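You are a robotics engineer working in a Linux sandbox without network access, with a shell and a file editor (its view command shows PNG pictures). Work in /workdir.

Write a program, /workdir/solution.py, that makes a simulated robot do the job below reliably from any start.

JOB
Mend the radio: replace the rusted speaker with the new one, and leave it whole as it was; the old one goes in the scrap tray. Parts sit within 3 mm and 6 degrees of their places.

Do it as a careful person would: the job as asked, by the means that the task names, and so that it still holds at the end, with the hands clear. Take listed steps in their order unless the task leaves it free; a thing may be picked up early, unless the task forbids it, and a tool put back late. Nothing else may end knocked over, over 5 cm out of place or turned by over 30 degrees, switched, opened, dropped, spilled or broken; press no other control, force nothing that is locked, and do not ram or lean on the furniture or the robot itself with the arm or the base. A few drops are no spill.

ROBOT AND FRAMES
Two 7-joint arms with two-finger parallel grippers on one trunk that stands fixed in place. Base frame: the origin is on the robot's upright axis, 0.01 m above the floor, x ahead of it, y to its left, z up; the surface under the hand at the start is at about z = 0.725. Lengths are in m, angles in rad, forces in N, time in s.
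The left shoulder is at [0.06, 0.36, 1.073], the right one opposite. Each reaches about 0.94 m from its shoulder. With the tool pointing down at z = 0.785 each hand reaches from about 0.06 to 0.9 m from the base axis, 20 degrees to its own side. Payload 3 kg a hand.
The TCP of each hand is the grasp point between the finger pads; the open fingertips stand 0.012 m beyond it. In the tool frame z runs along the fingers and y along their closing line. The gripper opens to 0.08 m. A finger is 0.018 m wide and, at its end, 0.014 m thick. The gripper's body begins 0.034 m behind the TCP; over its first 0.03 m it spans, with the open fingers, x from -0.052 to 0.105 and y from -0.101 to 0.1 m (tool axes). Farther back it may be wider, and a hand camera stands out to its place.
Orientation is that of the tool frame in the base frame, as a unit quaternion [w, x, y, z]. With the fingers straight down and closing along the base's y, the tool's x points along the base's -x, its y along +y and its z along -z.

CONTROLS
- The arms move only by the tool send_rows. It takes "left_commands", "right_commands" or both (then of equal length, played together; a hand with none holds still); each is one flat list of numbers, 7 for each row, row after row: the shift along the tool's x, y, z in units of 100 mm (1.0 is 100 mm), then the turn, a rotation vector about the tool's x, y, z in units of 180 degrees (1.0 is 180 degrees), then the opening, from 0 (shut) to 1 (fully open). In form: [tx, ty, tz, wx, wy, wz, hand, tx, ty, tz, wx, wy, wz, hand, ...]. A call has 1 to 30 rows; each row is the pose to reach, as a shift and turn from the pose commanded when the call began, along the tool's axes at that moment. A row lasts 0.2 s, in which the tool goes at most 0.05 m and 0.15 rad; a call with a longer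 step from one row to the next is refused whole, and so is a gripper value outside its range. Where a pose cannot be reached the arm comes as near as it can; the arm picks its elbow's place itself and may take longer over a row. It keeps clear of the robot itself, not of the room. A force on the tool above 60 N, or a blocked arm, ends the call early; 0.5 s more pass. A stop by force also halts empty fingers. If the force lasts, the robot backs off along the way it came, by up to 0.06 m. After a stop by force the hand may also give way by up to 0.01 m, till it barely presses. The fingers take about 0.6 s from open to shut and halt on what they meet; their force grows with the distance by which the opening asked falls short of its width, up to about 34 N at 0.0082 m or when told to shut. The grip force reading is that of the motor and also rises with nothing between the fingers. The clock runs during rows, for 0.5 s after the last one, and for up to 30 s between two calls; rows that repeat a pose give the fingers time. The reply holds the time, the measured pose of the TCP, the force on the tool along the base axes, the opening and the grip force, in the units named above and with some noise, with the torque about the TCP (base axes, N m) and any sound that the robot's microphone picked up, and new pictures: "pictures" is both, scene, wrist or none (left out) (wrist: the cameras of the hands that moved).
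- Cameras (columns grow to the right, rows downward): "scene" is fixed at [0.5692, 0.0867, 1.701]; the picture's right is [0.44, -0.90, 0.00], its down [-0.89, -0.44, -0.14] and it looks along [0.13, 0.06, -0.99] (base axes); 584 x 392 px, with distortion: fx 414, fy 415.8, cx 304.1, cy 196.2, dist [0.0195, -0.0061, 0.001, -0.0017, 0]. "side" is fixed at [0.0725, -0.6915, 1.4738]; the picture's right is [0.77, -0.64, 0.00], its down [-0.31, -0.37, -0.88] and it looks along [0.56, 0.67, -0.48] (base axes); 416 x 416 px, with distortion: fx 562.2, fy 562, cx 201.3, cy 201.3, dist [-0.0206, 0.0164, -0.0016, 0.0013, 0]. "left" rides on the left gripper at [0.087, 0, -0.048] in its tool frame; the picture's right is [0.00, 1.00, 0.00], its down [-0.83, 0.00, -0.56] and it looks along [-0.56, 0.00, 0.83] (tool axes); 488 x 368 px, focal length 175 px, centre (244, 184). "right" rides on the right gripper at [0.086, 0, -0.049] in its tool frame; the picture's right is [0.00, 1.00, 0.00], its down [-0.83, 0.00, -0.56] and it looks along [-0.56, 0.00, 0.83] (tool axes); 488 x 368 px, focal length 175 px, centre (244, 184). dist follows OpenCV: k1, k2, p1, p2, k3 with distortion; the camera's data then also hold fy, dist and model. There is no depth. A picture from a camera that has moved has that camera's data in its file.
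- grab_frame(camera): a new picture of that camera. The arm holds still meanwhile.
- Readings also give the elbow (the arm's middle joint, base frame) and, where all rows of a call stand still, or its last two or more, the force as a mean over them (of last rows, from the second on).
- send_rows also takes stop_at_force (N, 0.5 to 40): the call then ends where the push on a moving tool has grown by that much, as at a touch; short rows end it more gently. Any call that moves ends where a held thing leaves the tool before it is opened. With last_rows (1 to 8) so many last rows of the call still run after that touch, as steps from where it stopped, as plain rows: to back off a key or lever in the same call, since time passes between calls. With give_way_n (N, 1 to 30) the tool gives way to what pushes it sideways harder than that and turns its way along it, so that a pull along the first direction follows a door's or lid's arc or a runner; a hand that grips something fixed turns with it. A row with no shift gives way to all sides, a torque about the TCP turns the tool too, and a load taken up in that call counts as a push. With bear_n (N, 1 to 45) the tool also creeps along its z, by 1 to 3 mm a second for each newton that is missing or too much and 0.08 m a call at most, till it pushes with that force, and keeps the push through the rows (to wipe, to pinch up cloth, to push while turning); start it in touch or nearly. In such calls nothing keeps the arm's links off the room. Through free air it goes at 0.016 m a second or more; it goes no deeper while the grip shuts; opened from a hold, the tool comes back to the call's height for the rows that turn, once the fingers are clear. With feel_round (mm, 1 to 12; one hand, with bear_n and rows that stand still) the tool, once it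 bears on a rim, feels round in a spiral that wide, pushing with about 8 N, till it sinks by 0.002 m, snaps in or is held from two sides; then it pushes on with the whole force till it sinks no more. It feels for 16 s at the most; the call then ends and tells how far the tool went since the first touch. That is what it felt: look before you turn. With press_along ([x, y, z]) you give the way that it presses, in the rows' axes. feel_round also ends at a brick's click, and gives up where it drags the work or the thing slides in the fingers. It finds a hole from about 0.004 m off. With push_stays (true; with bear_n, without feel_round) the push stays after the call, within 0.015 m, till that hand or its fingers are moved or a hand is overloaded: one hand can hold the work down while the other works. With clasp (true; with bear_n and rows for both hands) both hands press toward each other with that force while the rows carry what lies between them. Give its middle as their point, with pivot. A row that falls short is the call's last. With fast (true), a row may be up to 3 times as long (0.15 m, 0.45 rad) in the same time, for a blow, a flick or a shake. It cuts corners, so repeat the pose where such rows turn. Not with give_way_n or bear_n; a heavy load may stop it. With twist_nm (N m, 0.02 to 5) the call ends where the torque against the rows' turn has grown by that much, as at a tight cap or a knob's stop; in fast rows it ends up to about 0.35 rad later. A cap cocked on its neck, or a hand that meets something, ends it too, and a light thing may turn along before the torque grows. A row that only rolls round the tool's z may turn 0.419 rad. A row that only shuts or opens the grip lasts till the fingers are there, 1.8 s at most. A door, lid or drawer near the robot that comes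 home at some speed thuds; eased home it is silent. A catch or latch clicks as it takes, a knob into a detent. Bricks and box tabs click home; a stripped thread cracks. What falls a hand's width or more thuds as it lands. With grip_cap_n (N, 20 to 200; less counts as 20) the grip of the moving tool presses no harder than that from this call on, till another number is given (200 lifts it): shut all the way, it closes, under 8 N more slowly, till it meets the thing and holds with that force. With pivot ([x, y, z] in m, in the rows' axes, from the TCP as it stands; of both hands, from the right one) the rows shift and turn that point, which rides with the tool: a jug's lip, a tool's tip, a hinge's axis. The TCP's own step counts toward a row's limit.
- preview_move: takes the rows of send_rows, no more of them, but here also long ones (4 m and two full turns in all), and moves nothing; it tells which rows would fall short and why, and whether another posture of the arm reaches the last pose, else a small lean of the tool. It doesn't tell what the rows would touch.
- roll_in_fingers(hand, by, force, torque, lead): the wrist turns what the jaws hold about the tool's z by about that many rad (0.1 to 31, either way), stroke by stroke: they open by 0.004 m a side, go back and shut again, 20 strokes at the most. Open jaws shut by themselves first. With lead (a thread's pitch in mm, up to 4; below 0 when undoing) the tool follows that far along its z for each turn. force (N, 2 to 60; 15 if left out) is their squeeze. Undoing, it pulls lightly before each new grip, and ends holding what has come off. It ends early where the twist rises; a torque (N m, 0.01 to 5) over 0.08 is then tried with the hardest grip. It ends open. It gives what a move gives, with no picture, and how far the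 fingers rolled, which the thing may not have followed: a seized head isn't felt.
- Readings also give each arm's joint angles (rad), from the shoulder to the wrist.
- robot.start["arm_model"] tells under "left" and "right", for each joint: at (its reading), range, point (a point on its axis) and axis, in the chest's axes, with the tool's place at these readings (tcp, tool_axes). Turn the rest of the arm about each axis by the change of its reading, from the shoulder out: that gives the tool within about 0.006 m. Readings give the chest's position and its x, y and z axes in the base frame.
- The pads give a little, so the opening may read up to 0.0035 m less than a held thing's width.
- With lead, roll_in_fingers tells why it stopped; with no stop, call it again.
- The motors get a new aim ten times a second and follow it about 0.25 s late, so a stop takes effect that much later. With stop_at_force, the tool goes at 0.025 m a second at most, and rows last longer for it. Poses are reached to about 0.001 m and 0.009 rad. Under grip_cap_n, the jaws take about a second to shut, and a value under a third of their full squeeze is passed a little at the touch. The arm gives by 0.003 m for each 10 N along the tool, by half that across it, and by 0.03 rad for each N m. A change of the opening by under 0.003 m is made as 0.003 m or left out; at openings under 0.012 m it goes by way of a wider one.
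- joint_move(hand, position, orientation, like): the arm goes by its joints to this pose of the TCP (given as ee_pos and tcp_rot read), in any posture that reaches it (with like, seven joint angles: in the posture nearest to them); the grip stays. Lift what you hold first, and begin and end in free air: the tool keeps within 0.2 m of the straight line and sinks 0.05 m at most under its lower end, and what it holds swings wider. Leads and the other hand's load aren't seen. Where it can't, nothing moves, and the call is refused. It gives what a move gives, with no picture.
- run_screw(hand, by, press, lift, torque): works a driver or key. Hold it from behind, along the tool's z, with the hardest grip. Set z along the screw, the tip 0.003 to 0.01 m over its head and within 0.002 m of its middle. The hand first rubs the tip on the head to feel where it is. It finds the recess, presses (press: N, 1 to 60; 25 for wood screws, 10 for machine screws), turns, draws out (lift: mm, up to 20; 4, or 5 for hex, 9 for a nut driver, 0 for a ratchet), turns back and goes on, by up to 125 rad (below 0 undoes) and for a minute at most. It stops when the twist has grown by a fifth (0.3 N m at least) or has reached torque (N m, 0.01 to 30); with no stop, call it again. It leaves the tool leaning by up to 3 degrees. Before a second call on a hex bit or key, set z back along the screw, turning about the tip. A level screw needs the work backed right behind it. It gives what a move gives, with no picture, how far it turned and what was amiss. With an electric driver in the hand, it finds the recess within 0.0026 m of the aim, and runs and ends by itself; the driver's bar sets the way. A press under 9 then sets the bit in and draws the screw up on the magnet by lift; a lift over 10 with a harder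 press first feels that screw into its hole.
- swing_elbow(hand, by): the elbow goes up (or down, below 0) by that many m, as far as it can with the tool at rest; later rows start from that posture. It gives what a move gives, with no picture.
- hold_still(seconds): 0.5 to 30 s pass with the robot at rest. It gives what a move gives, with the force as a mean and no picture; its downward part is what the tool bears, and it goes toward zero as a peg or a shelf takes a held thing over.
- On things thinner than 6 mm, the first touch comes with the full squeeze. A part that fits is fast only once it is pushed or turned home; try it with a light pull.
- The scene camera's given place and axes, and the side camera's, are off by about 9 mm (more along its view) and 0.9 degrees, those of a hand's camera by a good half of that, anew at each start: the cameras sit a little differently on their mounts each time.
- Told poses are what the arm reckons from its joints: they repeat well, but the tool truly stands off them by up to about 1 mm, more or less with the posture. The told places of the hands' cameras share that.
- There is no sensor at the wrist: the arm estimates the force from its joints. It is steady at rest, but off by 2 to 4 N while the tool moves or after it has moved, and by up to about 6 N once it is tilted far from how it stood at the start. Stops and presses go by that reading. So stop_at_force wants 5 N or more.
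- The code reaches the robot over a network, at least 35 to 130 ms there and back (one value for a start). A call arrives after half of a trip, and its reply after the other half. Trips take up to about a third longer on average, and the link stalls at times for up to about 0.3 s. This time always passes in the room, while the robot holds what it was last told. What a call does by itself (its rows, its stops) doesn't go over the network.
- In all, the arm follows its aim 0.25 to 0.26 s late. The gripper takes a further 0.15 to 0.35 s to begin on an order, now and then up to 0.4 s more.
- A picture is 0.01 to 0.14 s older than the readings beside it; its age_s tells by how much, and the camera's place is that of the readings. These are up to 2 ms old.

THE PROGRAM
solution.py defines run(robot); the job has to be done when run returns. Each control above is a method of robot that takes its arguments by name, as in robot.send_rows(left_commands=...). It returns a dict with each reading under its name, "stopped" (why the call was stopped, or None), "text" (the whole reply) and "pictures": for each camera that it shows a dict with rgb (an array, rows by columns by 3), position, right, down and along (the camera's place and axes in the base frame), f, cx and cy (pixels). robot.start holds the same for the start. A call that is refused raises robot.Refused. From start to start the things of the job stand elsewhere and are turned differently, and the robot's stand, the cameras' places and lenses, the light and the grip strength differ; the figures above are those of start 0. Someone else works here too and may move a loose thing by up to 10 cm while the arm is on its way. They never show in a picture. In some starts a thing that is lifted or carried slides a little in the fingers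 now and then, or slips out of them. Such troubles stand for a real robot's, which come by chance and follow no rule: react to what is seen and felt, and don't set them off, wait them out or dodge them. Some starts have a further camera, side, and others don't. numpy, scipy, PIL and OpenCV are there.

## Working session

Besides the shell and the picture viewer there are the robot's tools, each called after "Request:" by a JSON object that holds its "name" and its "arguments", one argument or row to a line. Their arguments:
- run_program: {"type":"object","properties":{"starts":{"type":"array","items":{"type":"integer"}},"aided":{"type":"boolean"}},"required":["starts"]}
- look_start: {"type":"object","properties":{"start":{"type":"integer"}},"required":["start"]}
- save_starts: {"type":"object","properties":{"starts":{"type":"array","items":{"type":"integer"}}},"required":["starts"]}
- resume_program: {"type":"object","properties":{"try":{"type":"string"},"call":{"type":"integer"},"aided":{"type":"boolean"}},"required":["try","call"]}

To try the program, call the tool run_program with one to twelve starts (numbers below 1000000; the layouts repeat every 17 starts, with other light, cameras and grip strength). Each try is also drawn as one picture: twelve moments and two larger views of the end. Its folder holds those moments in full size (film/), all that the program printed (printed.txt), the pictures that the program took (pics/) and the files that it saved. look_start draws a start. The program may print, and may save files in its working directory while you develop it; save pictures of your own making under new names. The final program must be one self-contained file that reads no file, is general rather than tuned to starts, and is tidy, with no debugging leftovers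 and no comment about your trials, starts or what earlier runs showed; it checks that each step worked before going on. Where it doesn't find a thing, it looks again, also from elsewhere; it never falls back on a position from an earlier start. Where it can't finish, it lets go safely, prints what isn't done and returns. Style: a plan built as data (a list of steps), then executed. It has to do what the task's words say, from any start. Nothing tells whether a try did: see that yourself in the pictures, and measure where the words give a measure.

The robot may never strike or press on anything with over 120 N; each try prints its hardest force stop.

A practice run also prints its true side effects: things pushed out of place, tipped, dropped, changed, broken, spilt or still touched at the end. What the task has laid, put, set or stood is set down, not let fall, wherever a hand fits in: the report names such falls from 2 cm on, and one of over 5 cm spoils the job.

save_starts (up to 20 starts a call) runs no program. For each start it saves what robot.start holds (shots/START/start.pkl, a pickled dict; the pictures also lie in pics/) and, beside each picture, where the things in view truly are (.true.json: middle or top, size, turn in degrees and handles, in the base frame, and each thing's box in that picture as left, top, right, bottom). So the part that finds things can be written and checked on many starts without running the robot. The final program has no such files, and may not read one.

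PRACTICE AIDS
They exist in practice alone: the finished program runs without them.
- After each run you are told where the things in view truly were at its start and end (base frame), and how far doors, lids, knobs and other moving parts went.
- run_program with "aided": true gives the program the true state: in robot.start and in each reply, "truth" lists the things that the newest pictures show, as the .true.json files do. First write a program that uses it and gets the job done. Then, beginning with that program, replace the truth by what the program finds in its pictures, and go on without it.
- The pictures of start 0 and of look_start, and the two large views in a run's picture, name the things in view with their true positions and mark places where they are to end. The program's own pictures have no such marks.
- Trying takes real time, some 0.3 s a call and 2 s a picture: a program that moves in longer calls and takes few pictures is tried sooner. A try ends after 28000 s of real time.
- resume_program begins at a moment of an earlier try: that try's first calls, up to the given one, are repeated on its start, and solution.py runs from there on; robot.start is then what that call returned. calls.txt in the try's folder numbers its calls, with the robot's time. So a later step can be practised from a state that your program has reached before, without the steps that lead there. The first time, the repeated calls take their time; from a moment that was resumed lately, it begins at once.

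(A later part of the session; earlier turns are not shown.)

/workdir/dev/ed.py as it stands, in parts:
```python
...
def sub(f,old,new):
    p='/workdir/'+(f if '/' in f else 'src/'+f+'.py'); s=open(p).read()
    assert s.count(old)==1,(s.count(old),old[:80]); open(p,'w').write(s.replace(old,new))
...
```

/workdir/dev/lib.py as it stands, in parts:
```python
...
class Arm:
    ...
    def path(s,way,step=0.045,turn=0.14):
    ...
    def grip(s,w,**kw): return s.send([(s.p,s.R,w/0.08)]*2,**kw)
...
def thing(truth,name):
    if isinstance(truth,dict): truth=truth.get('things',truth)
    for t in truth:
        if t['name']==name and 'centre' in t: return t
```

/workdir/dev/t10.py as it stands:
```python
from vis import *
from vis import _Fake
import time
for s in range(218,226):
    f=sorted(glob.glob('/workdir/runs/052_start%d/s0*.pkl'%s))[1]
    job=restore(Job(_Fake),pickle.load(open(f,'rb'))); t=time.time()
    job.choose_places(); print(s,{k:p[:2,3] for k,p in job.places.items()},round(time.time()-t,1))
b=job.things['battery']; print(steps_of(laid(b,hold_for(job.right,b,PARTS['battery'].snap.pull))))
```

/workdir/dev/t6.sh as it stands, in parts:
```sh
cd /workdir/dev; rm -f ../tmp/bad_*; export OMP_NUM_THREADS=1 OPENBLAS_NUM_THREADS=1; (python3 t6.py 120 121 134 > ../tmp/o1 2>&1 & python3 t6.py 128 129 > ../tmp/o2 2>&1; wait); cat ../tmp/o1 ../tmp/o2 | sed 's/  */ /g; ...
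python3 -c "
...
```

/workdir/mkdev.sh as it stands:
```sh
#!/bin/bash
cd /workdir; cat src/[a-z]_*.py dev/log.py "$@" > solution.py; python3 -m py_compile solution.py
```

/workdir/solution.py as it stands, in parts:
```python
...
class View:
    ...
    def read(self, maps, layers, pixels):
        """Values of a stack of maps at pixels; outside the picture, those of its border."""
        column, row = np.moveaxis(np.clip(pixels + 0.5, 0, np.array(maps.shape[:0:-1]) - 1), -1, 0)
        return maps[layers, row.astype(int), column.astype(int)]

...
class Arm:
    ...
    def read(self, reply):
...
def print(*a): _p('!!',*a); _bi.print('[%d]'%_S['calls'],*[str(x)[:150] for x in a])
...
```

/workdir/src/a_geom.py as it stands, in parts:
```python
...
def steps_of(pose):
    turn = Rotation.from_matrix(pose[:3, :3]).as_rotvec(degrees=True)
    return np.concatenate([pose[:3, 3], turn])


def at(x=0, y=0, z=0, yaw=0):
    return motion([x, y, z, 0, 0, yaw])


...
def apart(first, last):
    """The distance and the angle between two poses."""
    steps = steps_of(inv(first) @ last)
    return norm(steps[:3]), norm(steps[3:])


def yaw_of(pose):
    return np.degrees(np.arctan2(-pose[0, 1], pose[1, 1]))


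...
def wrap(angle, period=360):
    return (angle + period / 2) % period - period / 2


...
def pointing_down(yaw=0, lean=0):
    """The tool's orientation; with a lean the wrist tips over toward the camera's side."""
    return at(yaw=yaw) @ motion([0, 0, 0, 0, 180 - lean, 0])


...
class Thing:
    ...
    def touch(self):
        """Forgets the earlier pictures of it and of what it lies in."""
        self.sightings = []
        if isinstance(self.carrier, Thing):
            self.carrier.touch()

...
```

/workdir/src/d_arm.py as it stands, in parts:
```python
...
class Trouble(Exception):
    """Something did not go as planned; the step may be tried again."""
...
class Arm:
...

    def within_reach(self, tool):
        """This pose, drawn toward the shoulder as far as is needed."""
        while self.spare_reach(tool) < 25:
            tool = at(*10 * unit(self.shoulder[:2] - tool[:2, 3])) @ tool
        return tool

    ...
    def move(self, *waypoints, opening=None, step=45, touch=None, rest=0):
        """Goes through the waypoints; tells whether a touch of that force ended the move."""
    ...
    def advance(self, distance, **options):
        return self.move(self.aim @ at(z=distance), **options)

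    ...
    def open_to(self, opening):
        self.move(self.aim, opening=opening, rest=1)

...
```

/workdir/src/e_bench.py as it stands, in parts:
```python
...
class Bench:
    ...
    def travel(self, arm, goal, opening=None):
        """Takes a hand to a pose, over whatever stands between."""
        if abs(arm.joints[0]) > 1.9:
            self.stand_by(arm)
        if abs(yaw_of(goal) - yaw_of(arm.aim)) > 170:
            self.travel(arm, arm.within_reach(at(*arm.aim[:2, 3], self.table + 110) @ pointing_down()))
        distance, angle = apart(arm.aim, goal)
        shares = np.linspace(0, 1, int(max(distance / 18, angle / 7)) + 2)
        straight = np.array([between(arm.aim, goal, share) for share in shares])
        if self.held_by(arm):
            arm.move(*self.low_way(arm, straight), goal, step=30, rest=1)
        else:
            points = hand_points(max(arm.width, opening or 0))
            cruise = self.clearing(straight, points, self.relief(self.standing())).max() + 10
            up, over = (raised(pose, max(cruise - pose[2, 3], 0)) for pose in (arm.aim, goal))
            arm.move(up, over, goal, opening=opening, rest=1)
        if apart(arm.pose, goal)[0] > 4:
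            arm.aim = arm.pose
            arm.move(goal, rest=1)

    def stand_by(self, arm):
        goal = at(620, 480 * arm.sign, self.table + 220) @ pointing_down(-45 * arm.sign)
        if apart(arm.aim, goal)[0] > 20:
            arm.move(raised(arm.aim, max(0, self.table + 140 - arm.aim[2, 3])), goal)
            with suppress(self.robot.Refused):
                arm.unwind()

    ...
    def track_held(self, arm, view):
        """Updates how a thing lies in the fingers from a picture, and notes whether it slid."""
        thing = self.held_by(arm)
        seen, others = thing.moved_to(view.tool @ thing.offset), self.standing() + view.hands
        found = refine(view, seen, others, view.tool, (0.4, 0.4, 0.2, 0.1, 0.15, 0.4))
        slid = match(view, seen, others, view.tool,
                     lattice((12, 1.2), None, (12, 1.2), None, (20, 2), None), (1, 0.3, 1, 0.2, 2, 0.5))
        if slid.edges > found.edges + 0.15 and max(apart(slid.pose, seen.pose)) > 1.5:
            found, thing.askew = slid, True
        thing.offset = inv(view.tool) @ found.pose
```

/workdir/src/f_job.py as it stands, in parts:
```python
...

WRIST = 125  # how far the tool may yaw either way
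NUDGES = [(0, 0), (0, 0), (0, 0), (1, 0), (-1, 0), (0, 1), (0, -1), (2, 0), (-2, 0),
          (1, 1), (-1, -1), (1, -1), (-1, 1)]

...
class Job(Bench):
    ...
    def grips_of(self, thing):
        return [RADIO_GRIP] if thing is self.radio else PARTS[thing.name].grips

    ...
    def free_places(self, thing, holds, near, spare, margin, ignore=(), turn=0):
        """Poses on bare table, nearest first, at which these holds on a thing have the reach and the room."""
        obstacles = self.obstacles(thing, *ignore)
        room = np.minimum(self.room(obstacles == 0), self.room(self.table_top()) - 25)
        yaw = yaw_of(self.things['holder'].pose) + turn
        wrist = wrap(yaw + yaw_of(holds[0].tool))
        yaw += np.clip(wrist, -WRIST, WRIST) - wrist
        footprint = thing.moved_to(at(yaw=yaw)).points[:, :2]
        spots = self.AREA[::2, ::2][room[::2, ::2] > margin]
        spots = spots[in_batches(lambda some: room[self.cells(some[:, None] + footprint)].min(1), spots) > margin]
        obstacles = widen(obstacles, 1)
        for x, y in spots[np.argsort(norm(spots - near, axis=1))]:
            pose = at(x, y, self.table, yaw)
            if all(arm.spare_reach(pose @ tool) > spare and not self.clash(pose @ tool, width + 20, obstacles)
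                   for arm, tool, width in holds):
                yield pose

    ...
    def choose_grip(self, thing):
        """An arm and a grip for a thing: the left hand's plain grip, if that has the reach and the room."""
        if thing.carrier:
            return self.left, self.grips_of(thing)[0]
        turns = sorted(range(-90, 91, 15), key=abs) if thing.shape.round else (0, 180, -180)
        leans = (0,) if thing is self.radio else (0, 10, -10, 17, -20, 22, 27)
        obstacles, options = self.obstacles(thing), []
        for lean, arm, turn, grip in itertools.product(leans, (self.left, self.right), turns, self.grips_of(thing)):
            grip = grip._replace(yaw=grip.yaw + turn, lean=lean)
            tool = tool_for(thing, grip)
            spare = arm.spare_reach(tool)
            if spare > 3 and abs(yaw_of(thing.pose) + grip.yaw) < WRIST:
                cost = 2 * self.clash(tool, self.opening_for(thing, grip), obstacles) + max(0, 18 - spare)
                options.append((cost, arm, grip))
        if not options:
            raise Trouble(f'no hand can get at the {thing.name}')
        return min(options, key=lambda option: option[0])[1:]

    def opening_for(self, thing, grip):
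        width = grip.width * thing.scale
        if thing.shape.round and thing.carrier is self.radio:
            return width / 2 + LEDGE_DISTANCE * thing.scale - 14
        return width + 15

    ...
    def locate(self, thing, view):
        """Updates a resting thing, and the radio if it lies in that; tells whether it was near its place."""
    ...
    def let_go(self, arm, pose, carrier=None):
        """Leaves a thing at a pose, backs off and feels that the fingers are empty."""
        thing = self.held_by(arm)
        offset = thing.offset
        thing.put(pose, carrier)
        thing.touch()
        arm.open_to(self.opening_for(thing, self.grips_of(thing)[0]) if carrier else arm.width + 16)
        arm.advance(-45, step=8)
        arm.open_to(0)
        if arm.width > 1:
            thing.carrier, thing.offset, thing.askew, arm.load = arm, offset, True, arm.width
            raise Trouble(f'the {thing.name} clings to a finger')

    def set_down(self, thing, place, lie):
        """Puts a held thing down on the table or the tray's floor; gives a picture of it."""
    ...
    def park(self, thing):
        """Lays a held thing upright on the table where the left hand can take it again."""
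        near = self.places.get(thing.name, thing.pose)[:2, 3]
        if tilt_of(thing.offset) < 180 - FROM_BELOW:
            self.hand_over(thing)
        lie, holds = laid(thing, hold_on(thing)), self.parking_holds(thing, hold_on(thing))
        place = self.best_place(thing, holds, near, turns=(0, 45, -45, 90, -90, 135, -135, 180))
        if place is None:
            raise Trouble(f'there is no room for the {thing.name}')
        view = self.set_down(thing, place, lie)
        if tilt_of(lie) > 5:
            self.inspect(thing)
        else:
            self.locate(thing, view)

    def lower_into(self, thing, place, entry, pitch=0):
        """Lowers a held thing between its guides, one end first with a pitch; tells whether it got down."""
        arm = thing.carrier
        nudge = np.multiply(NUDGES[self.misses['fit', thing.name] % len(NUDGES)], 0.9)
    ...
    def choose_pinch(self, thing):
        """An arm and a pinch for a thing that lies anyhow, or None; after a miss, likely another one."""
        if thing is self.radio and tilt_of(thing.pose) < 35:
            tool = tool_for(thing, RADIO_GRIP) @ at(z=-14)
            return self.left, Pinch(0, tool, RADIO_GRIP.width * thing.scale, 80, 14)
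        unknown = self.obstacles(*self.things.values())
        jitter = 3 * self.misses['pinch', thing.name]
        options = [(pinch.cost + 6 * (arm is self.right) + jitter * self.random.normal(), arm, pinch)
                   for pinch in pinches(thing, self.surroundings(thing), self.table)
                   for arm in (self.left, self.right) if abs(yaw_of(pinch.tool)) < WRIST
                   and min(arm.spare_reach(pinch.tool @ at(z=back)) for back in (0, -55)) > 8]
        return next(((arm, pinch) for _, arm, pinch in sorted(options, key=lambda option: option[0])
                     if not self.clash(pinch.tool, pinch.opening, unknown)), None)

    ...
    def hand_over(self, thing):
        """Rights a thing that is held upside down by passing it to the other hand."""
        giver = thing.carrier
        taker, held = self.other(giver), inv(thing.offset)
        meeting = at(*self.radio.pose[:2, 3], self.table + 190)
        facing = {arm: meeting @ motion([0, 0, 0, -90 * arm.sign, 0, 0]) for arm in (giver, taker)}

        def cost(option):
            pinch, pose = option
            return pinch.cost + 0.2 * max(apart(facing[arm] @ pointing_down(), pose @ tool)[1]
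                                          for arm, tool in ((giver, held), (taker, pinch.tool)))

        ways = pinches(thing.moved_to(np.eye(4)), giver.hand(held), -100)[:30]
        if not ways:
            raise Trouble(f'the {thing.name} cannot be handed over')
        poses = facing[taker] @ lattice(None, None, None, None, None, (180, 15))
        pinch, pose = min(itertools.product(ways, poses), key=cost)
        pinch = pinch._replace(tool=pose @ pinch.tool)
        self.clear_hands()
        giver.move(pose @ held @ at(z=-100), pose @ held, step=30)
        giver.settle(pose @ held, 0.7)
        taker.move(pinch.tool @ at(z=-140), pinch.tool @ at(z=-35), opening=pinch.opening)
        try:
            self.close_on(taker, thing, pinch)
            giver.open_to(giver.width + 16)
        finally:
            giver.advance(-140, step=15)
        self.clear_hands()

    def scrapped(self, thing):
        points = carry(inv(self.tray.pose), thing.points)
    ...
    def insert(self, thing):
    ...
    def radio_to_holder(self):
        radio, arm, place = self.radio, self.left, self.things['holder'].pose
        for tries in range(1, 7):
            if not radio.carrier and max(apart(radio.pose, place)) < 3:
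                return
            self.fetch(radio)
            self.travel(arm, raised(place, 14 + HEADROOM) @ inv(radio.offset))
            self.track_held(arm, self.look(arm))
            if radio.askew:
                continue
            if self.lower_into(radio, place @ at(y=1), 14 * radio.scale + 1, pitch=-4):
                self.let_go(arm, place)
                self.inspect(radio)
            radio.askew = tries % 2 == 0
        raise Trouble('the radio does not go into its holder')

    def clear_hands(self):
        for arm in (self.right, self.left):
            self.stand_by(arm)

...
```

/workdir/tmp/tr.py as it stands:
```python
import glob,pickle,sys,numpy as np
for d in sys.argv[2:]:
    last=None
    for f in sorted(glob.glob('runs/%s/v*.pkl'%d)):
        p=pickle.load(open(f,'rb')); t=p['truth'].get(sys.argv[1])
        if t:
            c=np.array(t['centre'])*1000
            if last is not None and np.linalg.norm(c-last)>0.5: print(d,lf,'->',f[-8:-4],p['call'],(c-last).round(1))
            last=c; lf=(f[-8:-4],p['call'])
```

```bash
cd /workdir && cat dev/ed.py && cat > tmp/e.py <<'E'
import sys; sys.path.insert(0,'/workdir/dev')
from ed import *
sub('d_arm','''    def within_reach(self, tool):''','''    def overturn(self, yaw):
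        """By how much a yaw of the tool is beyond the wrist's range, which is wider outward than inward."""
        off = wrap(yaw + 35 * self.sign)
        return off - np.clip(off, -110, 110)

    def within_reach(self, tool):''')
sub('f_job','''WRIST = 125  # how far the tool may yaw either way
NUDGES = [(0, 0), (0, 0), (0, 0), (1, 0), (-1, 0), (0, 1), (0, -1), (2, 0), (-2, 0),
          (1, 1), (-1, -1), (1, -1), (-1, 1)]''','''NUDGES = [(0, 0), (0, 0), (1, 0), (-1, 0), (0, 1), (0, -1), (2, 0), (-2, 0), (1, 1), (-1, -1), (1, -1), (-1, 1)]''')
sub('f_job','''        wrist = wrap(yaw + yaw_of(holds[0].tool))
        yaw += np.clip(wrist, -WRIST, WRIST) - wrist
''','''        yaw -= holds[0].arm.overturn(yaw + yaw_of(holds[0].tool))
''')
sub('f_job','else (0, 180, -180)','else (0, 180)')
sub('f_job','if spare > 3 and abs(yaw_of(thing.pose) + grip.yaw) < WRIST:','if spare > 3 and not arm.overturn(yaw_of(tool)):')
sub('f_job','if abs(yaw_of(pinch.tool)) < WRIST','if not arm.overturn(yaw_of(pinch.tool))')
sub('f_job','''            giver.advance(-140, step=15)
        self.clear_hands()
''','''            giver.advance(-140, step=15)
        self.stand_by(giver)
        taker.move(meeting @ pointing_down(-45 * taker.sign))
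''')
sub('e_bench','if abs(arm.joints[0]) > 1.9:','if abs(arm.joints[0]) > 1.9 or arm.joints[1] > 1.55:')
sub('e_bench','''        """Updates how a thing lies in the fingers from a picture, and notes whether it slid."""''','''        """Updates how a thing lies in the fingers from a picture, and notes whether it slid askew."""''')
sub('e_bench','''        if slid.edges > found.edges + 0.15 and max(apart(slid.pose, seen.pose)) > 1.5:
            found, thing.askew = slid, True
''','''        if slid.edges > found.edges + 0.15 and max(apart(slid.pose, seen.pose)) > 1.5:
            along, _, deeper, _, pitch, _ = steps_of(inv(view.tool) @ slid.pose @ inv(thing.offset))
            found, thing.askew = slid, np.any(np.abs([along, deeper, pitch]) > (7, 1.5, 1.5))
''')
sub('f_job','''        arm.open_to(self.opening_for(thing, self.grips_of(thing)[0]) if carrier else arm.width + 16)
        arm.advance(-45, step=8)
''','''        opening = self.opening_for(thing, self.grips_of(thing)[0]) if carrier else arm.width + 16
        arm.open_to(opening)
        arm.advance(-45, step=8)
''')
sub('f_job','''            raise Trouble(f'the {thing.name} clings to a finger')
''','''            raise Trouble(f'the {thing.name} clings to a finger')
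        arm.open_to(opening)
''')
sub('f_job','''        else:
            self.locate(thing, view)

    def lower_into''','''        else:
            self.locate(thing, view)
        thing.touch()

    def lower_into''')
sub('f_job','place @ at(y=1)','place @ at(y=0.6)')
E
python3 tmp/e.py; sed -n '110,217p' src/a_geom.py
```

```text
import re
def sub(f,old,new):
    p='/workdir/'+(f if '/' in f else 'src/'+f+'.py'); s=open(p).read()
    assert s.count(old)==1,(s.count(old),old[:80]); open(p,'w').write(s.replace(old,new))
def fn(f,name,new):
    """replace a whole function or method by new text"""
    p='/workdir/src/'+f+'.py'; L=open(p).read().split('\n')
    idx=[i for i,l in enumerate(L) if re.match(r'\s*def %s\('%name,l)]; assert len(idx)==1,(name,idx)
    i=idx[0]; ind=len(L[i])-len(L[i].lstrip()); j=i+1
    while j<len(L) and (not L[j].strip() or len(L[j])-len(L[j].lstrip())>ind): j+=1
    k=j
    while not L[j-1].strip(): j-=1
    if new.strip(): L[i:j]=new.strip('\n').split('\n')
    else: L[i:k]=[]
    open(p,'w').write('\n'.join(L))
        for angle in np.linspace(0, 2 * np.pi, int(9 * radius / spacing), endpoint=False):
            out = np.array([np.cos(angle), np.sin(angle), 0])
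            for side, end in ends.items():
                yield radius * out + end[2] * axes[2], out, side * axes[2]
        return
    for along, side_a, side_b in itertools.product(range(3), ends, ends):
        a, b = (along + 1) % 3, (along + 2) % 3
        first, last = solid.low[along] + solid.bevel + 1, solid.high[along] - solid.bevel - 1
        for place in np.linspace(first, last, max(0, int((last - first) / spacing + 1))):
            point = place * axes[along] + ends[side_a][a] * axes[a] + ends[side_b][b] * axes[b]
            yield point, side_a * axes[a], side_b * axes[b]


def enter(solid, origins, rays):
    """How far along each ray a solid begins, and when it passes each axis's face; x, y, z come first."""
    near, far = [], []
    if solid.round:
        a = rays[0] ** 2 + rays[1] ** 2 + 1e-12
        b = origins[0] * rays[0] + origins[1] * rays[1]
        square = b * b - a * (origins[0] ** 2 + origins[1] ** 2 - float(solid.high[0]) ** 2)
        half = np.sign(square) * np.sqrt(np.abs(square))
        near, far = [(-b - half) / a] * 2, [(half - b) / a] * 2
    for axis in range(len(near), 3):
        low, high = ((float(end[axis]) - origins[axis]) / (rays[axis] + 1e-12) for end in solid[:2])
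        near.append(np.minimum(low, high))
        far.append(np.maximum(low, high))
    start = reduce(np.maximum, near)
    return np.where((start < reduce(np.minimum, far)) & (start > 0), start, np.inf), near


class Shape:
    def __init__(self, *solids):
        self.solids = solids
        rows = [(*edge, [solid.bevel], solid.colour in MIRRORING and solid.high[2] - solid.low[2] < 5)
                for solid in solids for edge in edges_of(solid)]
        self.corner, self.face_a, self.face_b, self.bevel, self.sheet = map(np.array, zip(*rows))
        self.tangent = np.cross(self.face_a, self.face_b)
        self.low = np.min([solid.low for solid in solids], 0)
        self.high = np.max([solid.high for solid in solids], 0)
        self.colour, self.round = solids[0].colour, solids[0].round
        self.symmetric = np.allclose(sum(solid.low + solid.high for solid in solids)[:2], 0)


class Thing:
    """A shape that lies in the room, or rides on a carrier: an arm or another thing."""

    def __init__(self, shape, pose, scale=1.0, name=''):
        self.shape, self.offset, self.scale, self.name = shape, pose, scale, name
        self.carrier = None
        self.lost = False
        self.fallen = False  # no hand has taken it since it slipped
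        self.askew = False  # held, but not squarely in the left hand's plain grip
        self.sightings = []  # since it was last touched

    @property
    def pose(self):
        return self.carrier.pose @ self.offset if self.carrier else self.offset

    @property
    def size(self):
        return np.diag([self.scale] * 3 + [1])

    @property
    def frame(self):
        return self.pose @ self.size

    @property
    def middle(self):
        return at(*self.scale * (self.shape.low + self.shape.high) / 2)

    @property
    def radius(self):
        return self.scale * norm(self.shape.high - self.shape.low) / 2

    @property
    def points(self):
        return carry(self.frame, self.shape.corner[::3])

    def put(self, pose, carrier=None):
        self.carrier = carrier
        self.offset = inv(carrier.pose) @ pose if carrier else pose

    def touch(self):
        """Forgets the earlier pictures of it and of what it lies in."""
        self.sightings = []
        if isinstance(self.carrier, Thing):
            self.carrier.touch()

    def moved_to(self, pose):
        return Thing(self.shape, pose, self.scale, self.name)


def cast(eye, rays, things):
    """For each ray from the eye: how far off it meets a thing, and that face's colour and axis."""
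    reach = np.full(len(rays), 1e6)
    colour = np.full(len(rays), 'table', dtype='U8')
    face = np.full(len(rays), 2)
    for thing in things:
        back = inv(thing.frame)
        origin, local = back[:3, :3] @ eye + back[:3, 3], back[:3, :3] @ rays.T
        for solid in thing.shape.solids:
            start, faces = enter(solid, origin, local)
            nearer = np.flatnonzero(start < reach)
            reach[nearer], colour[nearer] = start[nearer], solid.colour
            face[nearer] = np.argmax([passed[nearer] for passed in faces], 0)
    return reach, colour, face
```

```bash
cd /workdir && cat src/e_search.py; cat dev/check.py; ls runs/054_start233 | grep -v pkl; ls runs/054_start233/film
```

```text
# ---------------------------------------------------------------- searching for a thing that lies any way up

Clue = namedtuple('Clue', 'view rays reach gains known')
Lie = namedtuple('Lie', 'credit edges colours pose')
SQUARE_TURNS = motion([(0, 0, 0, *turn) for turn in Rotation.create_group('O').as_rotvec(degrees=True)])


def squared(pose):
    """A pose turned so that the nearest of its axes is plumb."""
    axis = pose[:3, np.abs(pose[2, :3]).argmax()]
    return at(*pose[:3, 3]) @ swing(axis, (0, 0, np.sign(axis[2]))) @ at(*-pose[:3, 3]) @ pose


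class Search:
    """Looks for a thing in that part of some pictures which the known things leave unexplained."""

    HEIGHTS = np.arange(5, 70, 14)

    def __init__(self, bench, thing, views):
        self.bench, self.thing, self.views = bench, bench.whole(thing), views
        self.others, self.seat = bench.standing(thing), bench.seat(thing.name)
        self.from_middle = inv(self.thing.middle) @ thing.size
        relief = bench.relief(self.others)
        self.known = widen(np.uint8(bench.bare | (relief > 0)), 6) * bench.table_top()
        self.lowest, self.highest = bench.table - widen(-relief, 2), bench.table + widen(relief, 2)

    def clue(self, view, points):
        """For rays toward these points: what each solid's colour would gain over what is known."""
        rays, pixels = unit(points - view.eye), view.project(points)
        reach, expected, _ = cast(view.eye, rays, self.others + view.hands)
        to_table = (self.bench.table - 1 - view.eye[2]) / np.minimum(rays[:, 2], -1e-3)
        reach = np.minimum(reach, to_table)
        ends = view.eye + reach[:, None] * rays
        shows = {colour: view.read(view.colour_maps, LAYER.get('shaded ' + colour, layer), pixels)
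                 for colour, layer in LAYER.items()}
        explained = sum((expected == colour) * shown for colour, shown in shows.items())
        in_radio = np.all(np.abs(carry(inv(self.bench.radio.frame), ends)) < (30, 70, 16), 1)
        explained[in_radio & (expected == self.thing.shape.colour)] *= 0.35
        explained[(expected == 'silver') & (shows['grey'] == 1)] *= 0.35
        colours = [solid.colour for solid in self.thing.shape.solids]
        shows['any'] = np.maximum(shows[colours[0]], explained)
        gains = np.array([np.maximum(shows[colour], 0.35) - explained for colour in colours])
        reach *= view.inside(pixels) & (expected != 'hand')
        return Clue(view, *map(np.float32, (rays, reach, gains, self.known[self.bench.cells(ends)])))

    def clues_round(self, place):
        points = self.bench.random.normal(place, 0.5 * self.thing.radius + 4, (1800, 3))
        return [self.clue(view, points) for view in self.views]

    def places(self, near, within=240):
        """The likeliest places of its middle."""
        bench, spread = self.bench, self.thing.radius / self.bench.CELL
        distance = norm(bench.AREA - near[:2], axis=2)
        merit = np.zeros((len(self.HEIGHTS), *distance.shape), np.float32)
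        for layer, height in zip(merit, self.HEIGHTS):
            points = bench.plane(height)[distance < within]
            seen, own, alike = sums = np.zeros((3, *distance.shape), np.float32)
            for view in self.views:
                clue = self.clue(view, points)
                shown = clue.reach > norm(points - view.eye, axis=1) - 3
                gain = shown * np.maximum(clue.gains[0] - 0.25, -0.1)
                sums[:, distance < within] += [shown, gain * clue.known, gain]
            layer[:] = (cv2.GaussianBlur(own / np.maximum(seen, 2.5), (0, 0), spread / 3)
                        - cv2.GaussianBlur(alike / np.maximum(seen, 2.5), (0, 0), spread))
        merit *= (distance < within) * np.exp(-distance / within) * (bench.AREA[..., 0] < FARTHEST)
        places, least = [], max(0.4 * merit.max(), 0.04)
        while len(places) < 4 and merit.max() > least:
            layer, row, column = np.unravel_index(merit.argmax(), merit.shape)
            places.append(bench.plane(self.HEIGHTS[layer])[row, column])
            merit[:, norm(bench.AREA - places[-1][:2], axis=2) < self.thing.radius] = 0
        return places

    def colour_gain(self, clues, middles, some=slice(None)):
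        """For poses of its middle: how well it explains the colours, less for hovering or being sunk."""
        frames = middles @ self.from_middle
        back, total = np.float32(inv(frames)), 0
        for view, rays, reach, gains, known in clues:
            origins = np.float32(carry(back, view.eye[None])).transpose(2, 0, 1)
            local = back[:, :3, :3].transpose(1, 0, 2) @ rays[some].T
            nearest, gain = reach[some], 0
            for solid, gained in zip(self.thing.shape.solids, gains[:, some] * known[some]):
                start = enter(solid, origins, local)[0]
                gain, nearest = np.where(start < nearest, gained, gain), np.minimum(start, nearest)
            total += gain.mean(1) / len(clues)
        points = carry(frames, self.thing.shape.corner[::5])
        cells = self.bench.cells(points)
        sunk, hovering = (self.lowest[cells] - points[..., 2]).max(1), (points[..., 2] - self.highest[cells]).min(1)
        return total - 0.015 * np.maximum(np.maximum(sunk, hovering) - 2, 0)

    def edge_gain(self, middles, first=0):
        """For poses of its middle: how much of what faces the cameras lies on edges."""
        shape, frames, total = self.thing.shape, middles @ self.from_middle, 0
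        some = slice(first, None, len(shape.corner) // 70 + 1)
        edges = Outline(shape.corner[some], shape.tangent[some], 1)
        for view in self.views:
            sight = carry(inv(frames), view.eye[None]) - edges.points
            shows = np.maximum(*((sight * face[some]).sum(2) for face in (shape.face_a, shape.face_b))) > 0
            found = view.edges_at(*view.trace(inv(view.camera) @ frames, edges))
            total += (found * shows).sum(1) / np.maximum(shows.sum(1), 10) / len(self.views)
        return total

    def climb(self, clues, place):
        """From each of the square ways to lie, goes by random steps toward a better match; best first."""
        def merit(middles, quarter):
            flat = middles.reshape(-1, 4, 4)
            gain = self.colour_gain(clues, flat, slice(quarter, None, 4)) + 0.5 * self.edge_gain(flat, quarter)
            return gain.reshape(middles.shape[:-2])

        radius, sides = self.thing.radius, self.thing.shape.high - self.thing.shape.low
        stride = np.array([radius] * 3 + [*57 / np.sqrt(np.maximum(1 - unit(sides) ** 2, 0.16))])
        starts = at(*place) @ lattice(None, None, None, None, None, (45, 15)) @ SQUARE_TURNS[:, None]
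        middles = starts[np.arange(len(starts)), merit(starts, 0).argmax(1)]
        for turn, share in enumerate(np.geomspace(0.3, 0.015, 36)):
            steps = share * stride * self.bench.random.normal(size=(len(middles), 24, 6))
            steps[:, 0] = 0
            best = np.argsort(-merit(middles[:, None] @ motion(steps), turn % 4))[:, :4, None]
            middles = middles @ motion([0.4, 0.3, 0.2, 0.1] @ np.take_along_axis(steps, best, 1))
        return middles[np.argsort(-merit(middles, 0) - merit(middles, 2))]

    def polish(self, clues, middle, tilt):
        """Lays the outline on the edges, tilting it by about that much at most."""
        for reaches in ((5, 4, 3), (2.5, 2, 1.5)):
            trial, pivot = self.thing.moved_to(middle @ inv(self.thing.middle)), at(*middle[:3, 3])
            sightings = [(view, outline(trial, view.eye, self.others + view.hands)) for view in self.views]

            def to_cameras(steps):
                frame = pivot @ motion(steps) @ inv(pivot) @ trial.frame
                return [inv(view.camera) @ frame for view in self.views]

            steps, shares = fit(sightings, to_cameras, (2, 2, 2, tilt, tilt, 5), reaches)
            middle = pivot @ motion(steps) @ inv(pivot) @ middle
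        lengths = [edges.weights @ view.inside(view.project(carry(trial.frame, edges.points)))
                   for view, edges in sightings]
        credit = np.mean(np.subtract(shares, 0.65) * lengths) / (2 * trial.radius)
        colours = self.colour_gain(clues, middle[None])[0]
        pose = middle @ inv(trial.middle)
        distance, angle = apart(self.thing.pose, pose)
        odds = 0.04 * (tilt == 0) + 0.15 * (max(apart(self.seat, pose)) < 3)
        odds -= np.clip(distance / 600 - 0.1, 0, 0.2) + angle / 6000 * (not trial.shape.symmetric)
        return Lie(credit + colours + odds, np.mean(shares), colours, pose)

    def best_lie(self, near):
        """The thing's pose, or None; of equal matches, one that is seated, square or near its last pose."""
        places, lies = self.places(near), [Lie(0, 0, 0, None)]
        seated = self.seat @ self.thing.middle
        if norm(seated[:2, 3] - near[:2]) < 100:
            lies.append(self.polish(self.clues_round(seated[:3, 3]), seated, 0))
        if self.thing.shape.round:
            cavity = carry(self.bench.radio.frame, np.array([(0, y, 14) for y in (-36, -12, 12, 36)]))
            places += [place for place in cavity if norm(place[:2] - near[:2]) < 100]
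        for count, place in enumerate(places):
            if count > 1 and max(lie.credit for lie in lies) > 0.55:
                break
            clues = self.clues_round(place)
            middles = self.climb(clues, place)
            upright = middles[:, 2, 2] > 0
            for middle in (*middles[upright][:6], *middles[~upright][:6]):
                lies += [self.polish(clues, middle, 5), self.polish(clues, squared(middle), 0)]
        best = max(lies, key=lambda lie: lie.credit)
        by_edges = best.edges > 0.5 and best.credit > (0.15 if best.colours > 0.09 else 0.5)
        by_colours = best.colours > 0.36 and best.edges > (0.2 if self.thing.shape.round else 0.45)
        return best.pose if by_edges or by_colours else None
"""Reads the last truth in a run's log pictures is not enough; summarises misses instead."""
import sys,glob,re,numpy as np
for d in sorted(glob.glob('/workdir/runs/%03d_*'%int(sys.argv[1]))):
    t=open(d+'/log.txt').read()
    a=np.array([[float(x) for x in m.split()] for m in re.findall(r'lower_into .* touch at \[([^]]*)\]',t)])
    j=np.array([[float(x) for x in l.split(' j ')[1].split()] for l in open(d+'/moves.txt')])
    print(d[14:],'touch xy mean',a[:,:2].mean(0).round(2) if len(a) else '','sd',a[:,:2].std(0).round(2) if len(a) else '','settles',sum(map(int,re.findall(r'settle \w+ (\d+)',t))),'j max',np.abs(j).max(0),'j2 min',j[:,1].min())
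calls.txt
film
film.png
log.txt
moves.txt
pics
printed.txt
solution.py
00_0s.png
01_44s.png
02_70s.png
03_107s.png
04_159s.png
05_223s.png
06_279s.png
07_391s.png
08_549s.png
09_718s.png
10_799s.png
11_898s.png
```

```bash
cd /workdir && python3 -c "
import cv2
im=cv2.imread('runs/054_start233/film.png'); print(im.shape)
h=im.shape[0]; cv2.imwrite('tmp/a.png',im[int(h*0.55):])"; python3 tmp/tr.py 'rusted speaker' 054_start233 | tail -3; ./mkdev.sh; python3 -c "
import ast;ast.parse(open('/workdir/solution.py').read())"; cd dev && python3 t10.py 2>&1 | tail -3
```

```text
(1000, 1280, 3)
054_start233 ('v041', 208) -> v042 213 [ 28. 355.  34.]
054_start233 ('v042', 213) -> v043 219 [  0.   0. -33.]
224 {'radio': array([692.,  80.]), 'battery': array([628., -56.])} 0.2
225 {'radio': array([684.,  96.]), 'battery': array([620., -64.])} 0.3
[-0.   -0.42  6.45 -2.73  0.   -0.  ]
```

View /workdir/tmp/a.png

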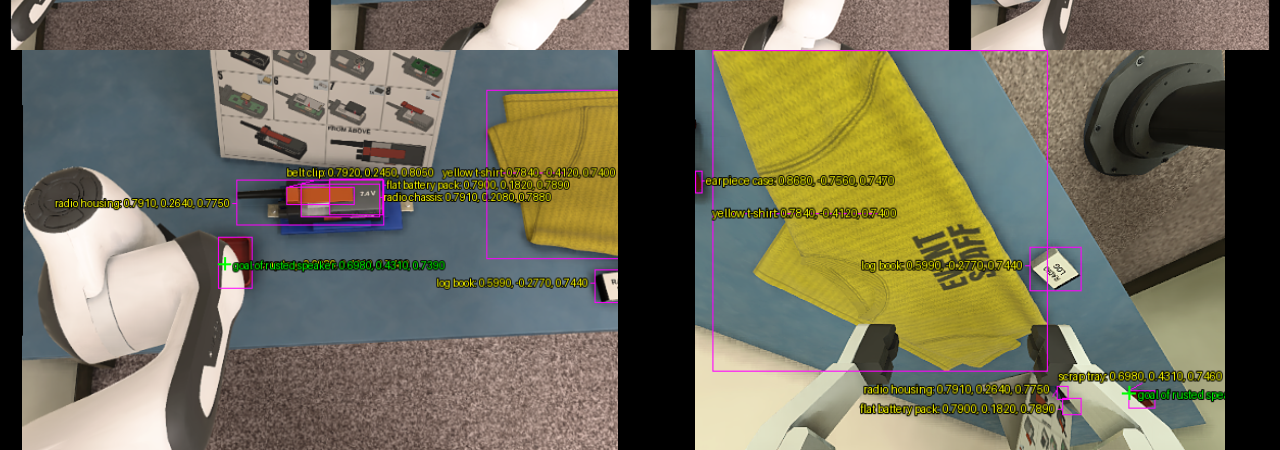

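Request:
{"name": "run_program", "arguments": {
  "starts": [227,233,234,235,236,237,238,239],
  "aided": true
}}

```text
start 227: the program ran to its end; ended at 732 s after 435 calls; force stops 0; side effects: none; picture: runs/055_start227/film.png
truly, at the start (base frame, m): new speaker middle [0.673, 0.032, 0.736], turned -96.0 degrees; radio chassis middle [0.81, 0.239, 0.778], turned -91.0 degrees; flat battery pack middle [0.81, 0.215, 0.78], turned -91.0 degrees; belt clip middle [0.811, 0.274, 0.795], turned -91.0 degrees; scrap tray top [0.714, 0.461, 0.734], turned -91.0 degrees; log book middle [0.627, -0.248, 0.739], turned -87.0 degrees; scrap tray middle [0.714, 0.461, 0.74], turned -91.0 degrees; radio housing middle [0.81, 0.291, 0.767], turned -91.0 degrees
truly, at the end (base frame, m): new speaker middle [0.81, 0.209, 0.747], turned -89.0 degrees; radio chassis middle [0.811, 0.239, 0.778], turned -91.0 degrees; flat battery pack middle [0.81, 0.215, 0.78], turned -91.0 degrees; belt clip middle [0.811, 0.274, 0.795], turned -91.0 degrees; rusted speaker middle [0.712, 0.464, 0.74], turned -90.0 degrees; scrap tray top [0.714, 0.461, 0.734], turned -91.0 degrees; scrap tray middle [0.714, 0.461, 0.74], turned -91.0 degrees; yellow t-shirt middle [0.814, -0.38, 0.734], its own corners (two of the hem, then the upper outer ends) [[1.03, -0.105, 0.731], [1.021, -0.603, 0.731], [0.683, -0.745, 0.733], [0.967, -0.086, 0.733]], the middle of its top edge [0.946, -0.47, 0.736], 61% lying open; log book middle [0.627, -0.248, 0.739], turned -87.0 degrees; radio housing middle [0.81, 0.292, 0.767], turned -91.0 degrees; torch middle [0.823, -0.732, 0.776], turned -91.0 degrees; earpiece case middle [0.903, -0.723, 0.742], turned -91.0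 degrees
[323] lower_into chassis False touch at [ 0.51  0.    6.93 -0.98 -0.08  0.06]
[435] The radio is mended.
calls 435 pics 80 sim 732 real 547

start 233: the program ran to its end; ended at 732 s after 438 calls; force stops 0; side effects: none; picture: runs/055_start233/film.png
truly, at the start (base frame, m): new speaker middle [0.651, 0.037, 0.742], turned -125.0 degrees; radio chassis middle [0.79, 0.207, 0.787], turned -92.0 degrees; flat battery pack middle [0.789, 0.181, 0.789], turned -92.0 degrees; belt clip middle [0.791, 0.245, 0.805], turned -92.0 degrees; scrap tray top [0.698, 0.431, 0.739], turned -92.0 degrees; scrap tray middle [0.698, 0.431, 0.746], turned -92.0 degrees; log book middle [0.599, -0.277, 0.744], turned -88.0 degrees
truly, at the end (base frame, m): new speaker middle [0.791, 0.176, 0.754], turned -124.0 degrees; radio chassis middle [0.791, 0.208, 0.788], turned -92.0 degrees; flat battery pack middle [0.79, 0.182, 0.789], turned -92.0 degrees; belt clip middle [0.792, 0.245, 0.805], turned -92.0 degrees; scrap tray top [0.698, 0.43, 0.739], turned -92.0 degrees; scrap tray middle [0.698, 0.43, 0.746], turned -92.0 degrees; yellow t-shirt middle [0.784, -0.412, 0.74], its own corners (two of the hem, then the upper outer ends) [[1.004, -0.14, 0.737], [0.988, -0.638, 0.737], [0.648, -0.775, 0.738], [0.941, -0.12, 0.738]], the middle of its top edge [0.915, -0.504, 0.741], 61% lying open; log book middle [0.599, -0.277, 0.744], turned -88.0 degrees; radio housing middle [0.791, 0.264, 0.775], turned -92.0 degrees; earpiece case middle [0.868, -0.756, 0.747], turned -92.0 degrees
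[438] The radio is mended.
calls 438 pics 75 sim 732 real 552

start 234: the program ran to its end; ended at 858 s after 498 calls; force stops 0; side effects: none; picture: runs/055_start234/film.png
truly, at the start (base frame, m): new speaker middle [0.861, -0.05, 0.738], turned -109.0 degrees; radio chassis middle [0.822, 0.173, 0.782], turned -96.0 degrees; flat battery pack middle [0.819, 0.147, 0.784], turned -96.0 degrees; belt clip middle [0.826, 0.209, 0.8], turned -96.0 degrees; scrap tray top [0.746, 0.402, 0.735], turned -96.0 degrees; scrap tray middle [0.746, 0.402, 0.742], turned -96.0 degrees; log book middle [0.595, -0.296, 0.74], turned -92.0 degrees; radio housing middle [0.827, 0.228, 0.77], turned -96.0 degrees
truly, at the end (base frame, m): new speaker middle [0.82, 0.142, 0.749], turned -117.0 degrees; radio chassis middle [0.822, 0.173, 0.782], turned -96.0 degrees; flat battery pack middle [0.82, 0.148, 0.784], turned -96.0 degrees; belt clip middle [0.826, 0.21, 0.8], turned -96.0 degrees; rusted speaker middle [0.745, 0.407, 0.742], turned -90.0 degrees; scrap tray top [0.746, 0.402, 0.735], turned -96.0 degrees; scrap tray middle [0.746, 0.402, 0.742], turned -96.0 degrees; yellow t-shirt middle [0.77, -0.444, 0.735], its own corners (two of the hem, then the upper outer ends) [[1.01, -0.19, 0.732], [0.956, -0.685, 0.732], [0.606, -0.796, 0.734], [0.948, -0.165, 0.734]], the middle of its top edge [0.893, -0.546, 0.737], 61% lying open; log book middle [0.595, -0.296, 0.74], turned -92.0 degrees; radio housing middle [0.827, 0.228, 0.77], turned -96.0 degrees
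[129] take out battery: the load slipped in the right hand
[142] take out battery: the load slipped in the left hand
[156] take out battery: the load slipped in the left hand
[498] The radio is mended.
calls 498 pics 98 sim 858 real 652

start 235: the program ran to its end; ended at 658 s after 399 calls; force stops 0; side effects: none; picture: runs/055_start235/film.png
truly, at the start (base frame, m): new speaker middle [0.641, 0.07, 0.75], turned -82.0 degrees; radio chassis middle [0.786, 0.219, 0.795], turned -92.0 degrees; flat battery pack middle [0.785, 0.193, 0.797], turned -92.0 degrees; belt clip middle [0.788, 0.256, 0.813], turned -92.0 degrees; scrap tray top [0.695, 0.443, 0.747], turned -92.0 degrees; log book middle [0.593, -0.264, 0.752], turned -88.0 degrees; scrap tray middle [0.695, 0.443, 0.755], turned -92.0 degrees
truly, at the end (base frame, m): new speaker middle [0.786, 0.188, 0.762], turned -85.0 degrees; radio chassis middle [0.787, 0.22, 0.795], turned -92.0 degrees; flat battery pack middle [0.786, 0.194, 0.797], turned -92.0 degrees; belt clip middle [0.788, 0.257, 0.813], turned -92.0 degrees; rusted speaker middle [0.694, 0.445, 0.754], turned -90.0 degrees; scrap tray top [0.695, 0.443, 0.747], turned -92.0 degrees; scrap tray middle [0.695, 0.443, 0.755], turned -92.0 degrees; yellow t-shirt middle [0.777, -0.4, 0.748], its own corners (two of the hem, then the upper outer ends) [[0.999, -0.13, 0.745], [0.979, -0.627, 0.745], [0.639, -0.762, 0.746], [0.936, -0.109, 0.746]], the middle of its top edge [0.907, -0.493, 0.749], 61% lying open; log book middle [0.593, -0.264, 0.752], turned -88.0 degrees; radio housing middle [0.787, 0.276, 0.783], turned -92.0 degrees; torch middle [0.779, -0.751, 0.786], turned -92.0 degrees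; earpiece case middle [0.859, -0.745, 0.755], turned -92.0 degrees
[399] The radio is mended.
calls 399 pics 75 sim 658 real 520

start 236: the program ran to its end; ended at 861 s after 515 calls; force stops 0; side effects: none; picture: runs/055_start236/film.png
truly, at the start (base frame, m): new speaker middle [0.735, -0.079, 0.741], turned -118.0 degrees; radio chassis middle [0.815, 0.149, 0.781], turned -96.0 degrees; flat battery pack middle [0.813, 0.126, 0.783], turned -96.0 degrees; belt clip middle [0.819, 0.182, 0.797], turned -96.0 degrees; scrap tray top [0.739, 0.378, 0.738], turned -96.0 degrees; log book middle [0.589, -0.32, 0.743], turned -92.0 degrees; scrap tray middle [0.739, 0.378, 0.745], turned -96.0 degrees; radio housing middle [0.819, 0.199, 0.77], turned -96.0 degrees
truly, at the end (base frame, m): new speaker middle [0.813, 0.121, 0.751], turned -127.0 degrees; radio chassis middle [0.816, 0.149, 0.781], turned -96.0 degrees; flat battery pack middle [0.814, 0.126, 0.783], turned -96.0 degrees; belt clip middle [0.819, 0.183, 0.797], turned -96.0 degrees; rusted speaker middle [0.736, 0.385, 0.744], turned -90.0 degrees; scrap tray top [0.739, 0.378, 0.738], turned -96.0 degrees; yellow t-shirt middle [0.764, -0.468, 0.739], its own corners (two of the hem, then the upper outer ends) [[1.003, -0.213, 0.736], [0.95, -0.708, 0.736], [0.601, -0.82, 0.737], [0.942, -0.188, 0.737]], the middle of its top edge [0.887, -0.569, 0.74], 61% lying open; scrap tray middle [0.739, 0.378, 0.745], turned -96.0 degrees; log book middle [0.589, -0.32, 0.743], turned -92.0 degrees; radio housing middle [0.82, 0.2, 0.77], turned -96.0 degrees; torch middle [0.742, -0.819, 0.783], turned -96.0 degrees; earpiece case middle [0.822, -0.817, 0.746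], turned -96.0 degrees
[302] put in board: the load slipped in the left hand
[515] The radio is mended.
calls 515 pics 96 sim 861 real 634

start 237: the program ran to its end; ended at 844 s after 486 calls; force stops 0; side effects: none; picture: runs/055_start237/film.png
truly, at the start (base frame, m): new speaker middle [0.709, 0.02, 0.74], turned -65.0 degrees; radio chassis middle [0.774, 0.253, 0.784], turned -89.0 degrees; flat battery pack middle [0.774, 0.228, 0.786], turned -89.0 degrees; belt clip middle [0.774, 0.29, 0.801], turned -89.0 degrees; scrap tray top [0.671, 0.472, 0.737], turned -89.0 degrees; log book middle [0.605, -0.239, 0.741], turned -85.0 degrees; scrap tray middle [0.671, 0.472, 0.745], turned -89.0 degrees
truly, at the end (base frame, m): new speaker middle [0.775, 0.223, 0.751], turned -73.0 degrees; radio chassis middle [0.775, 0.254, 0.784], turned -89.0 degrees; flat battery pack middle [0.775, 0.229, 0.786], turned -89.0 degrees; belt clip middle [0.774, 0.29, 0.801], turned -89.0 degrees; rusted speaker middle [0.671, 0.474, 0.744], turned -90.0 degrees; scrap tray top [0.671, 0.472, 0.737], turned -89.0 degrees; scrap tray middle [0.671, 0.472, 0.745], turned -89.0 degrees; radio housing middle [0.772, 0.309, 0.772], turned -89.0 degrees; yellow t-shirt middle [0.796, -0.365, 0.738], its own corners (two of the hem, then the upper outer ends) [[1.004, -0.084, 0.735], [1.01, -0.582, 0.735], [0.676, -0.734, 0.736], [0.94, -0.066, 0.736]], the middle of its top edge [0.931, -0.451, 0.739], 61% lying open; log book middle [0.605, -0.239, 0.741], turned -85.0 degrees; torch middle [0.816, -0.716, 0.78], turned -89.0 degrees; earpiece case middle [0.896, -0.705, 0.744], turned -89.0 degrees
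[219] still v42 new speaker False e0.02 c-0.01 TRUE d[-90.    9.9   0.3] yaw+0.0 tilt 0
[324] put in chassis: the load slipped in the left hand
[413] lower_into battery False touch at [ 0.48 -0.11  5.2  -0.31 -0.23 -0.11]
[486] The radio is mended.
calls 486 pics 96 sim 844 real 613

start 238: the program ran to its end; ended at 670 s after 414 calls; force stops 0; side effects: none; picture: runs/055_start238/film.png
truly, at the start (base frame, m): new speaker middle [0.674, 0.047, 0.732], turned -121.0 degrees; radio chassis middle [0.806, 0.1, 0.772], turned -100.0 degrees; flat battery pack middle [0.802, 0.077, 0.774], turned -100.0 degrees; belt clip middle [0.813, 0.133, 0.787], turned -100.0 degrees; scrap tray top [0.748, 0.334, 0.729], turned -100.0 degrees; log book middle [0.546, -0.35, 0.734], turned -96.0 degrees; scrap tray middle [0.748, 0.334, 0.736], turned -100.0 degrees
truly, at the end (base frame, m): new speaker middle [0.802, 0.073, 0.742], turned -119.0 degrees; radio chassis middle [0.807, 0.101, 0.772], turned -100.0 degrees; flat battery pack middle [0.802, 0.078, 0.774], turned -101.0 degrees; belt clip middle [0.812, 0.133, 0.787], turned -101.0 degrees; rusted speaker middle [0.746, 0.34, 0.735], turned -90.0 degrees; scrap tray top [0.749, 0.334, 0.729], turned -100.0 degrees; yellow t-shirt middle [0.709, -0.511, 0.73], its own corners (two of the hem, then the upper outer ends) [[0.967, -0.275, 0.727], [0.876, -0.765, 0.727], [0.52, -0.85, 0.728], [0.908, -0.246, 0.728]], the middle of its top edge [0.824, -0.622, 0.731], 61% lying open; log book middle [0.546, -0.35, 0.734], turned -96.0 degrees; scrap tray middle [0.749, 0.334, 0.736], turned -100.0 degrees; radio housing middle [0.814, 0.15, 0.761], turned -100.0 degrees
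[36] still v16 new speaker False e0.02 c-0.00 TRUE d[  1.3 -96.8  -1.1] yaw+0.0 tilt 0
[414] The radio is mended.
calls 414 pics 78 sim 670 real 515

start 239: the program ran to its end; ended at 732 s after 434 calls; force stops 0; side effects: none; picture: runs/055_start239/film.png
truly, at the start (base frame, m): new speaker middle [0.667, 0.008, 0.735], turned -93.0 degrees; radio chassis middle [0.81, 0.152, 0.775], turned -96.0 degrees; flat battery pack middle [0.808, 0.129, 0.776], turned -96.0 degrees; belt clip middle [0.813, 0.184, 0.79], turned -96.0 degrees; scrap tray top [0.732, 0.38, 0.733], turned -96.0 degrees; scrap tray middle [0.732, 0.38, 0.741], turned -96.0 degrees; log book middle [0.587, -0.319, 0.738], turned -92.0 degrees; radio housing middle [0.814, 0.2, 0.764], turned -96.0 degrees
truly, at the end (base frame, m): new speaker middle [0.808, 0.125, 0.745], turned -95.0 degrees; radio chassis middle [0.811, 0.152, 0.775], turned -95.0 degrees; flat battery pack middle [0.808, 0.129, 0.776], turned -95.0 degrees; belt clip middle [0.813, 0.184, 0.79], turned -96.0 degrees; rusted speaker middle [0.73, 0.385, 0.739], turned -90.0 degrees; scrap tray top [0.732, 0.38, 0.733], turned -96.0 degrees; scrap tray middle [0.732, 0.38, 0.741], turned -96.0 degrees; yellow t-shirt middle [0.763, -0.466, 0.734], its own corners (two of the hem, then the upper outer ends) [[1.001, -0.209, 0.731], [0.951, -0.705, 0.731], [0.603, -0.819, 0.732], [0.94, -0.185, 0.732]], the middle of its top edge [0.888, -0.566, 0.735], 61% lying open; log book middle [0.587, -0.319, 0.738], turned -92.0 degrees; radio housing middle [0.814, 0.201, 0.764], turned -95.0 degrees
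[184] take out board: the load slipped in the left hand
[319] lower_into can False touch at [ 0.43 -0.1   6.78 -0.11 -0.03  0.08]
[434] The radio is mended.
calls 434 pics 82 sim 732 real 561
```

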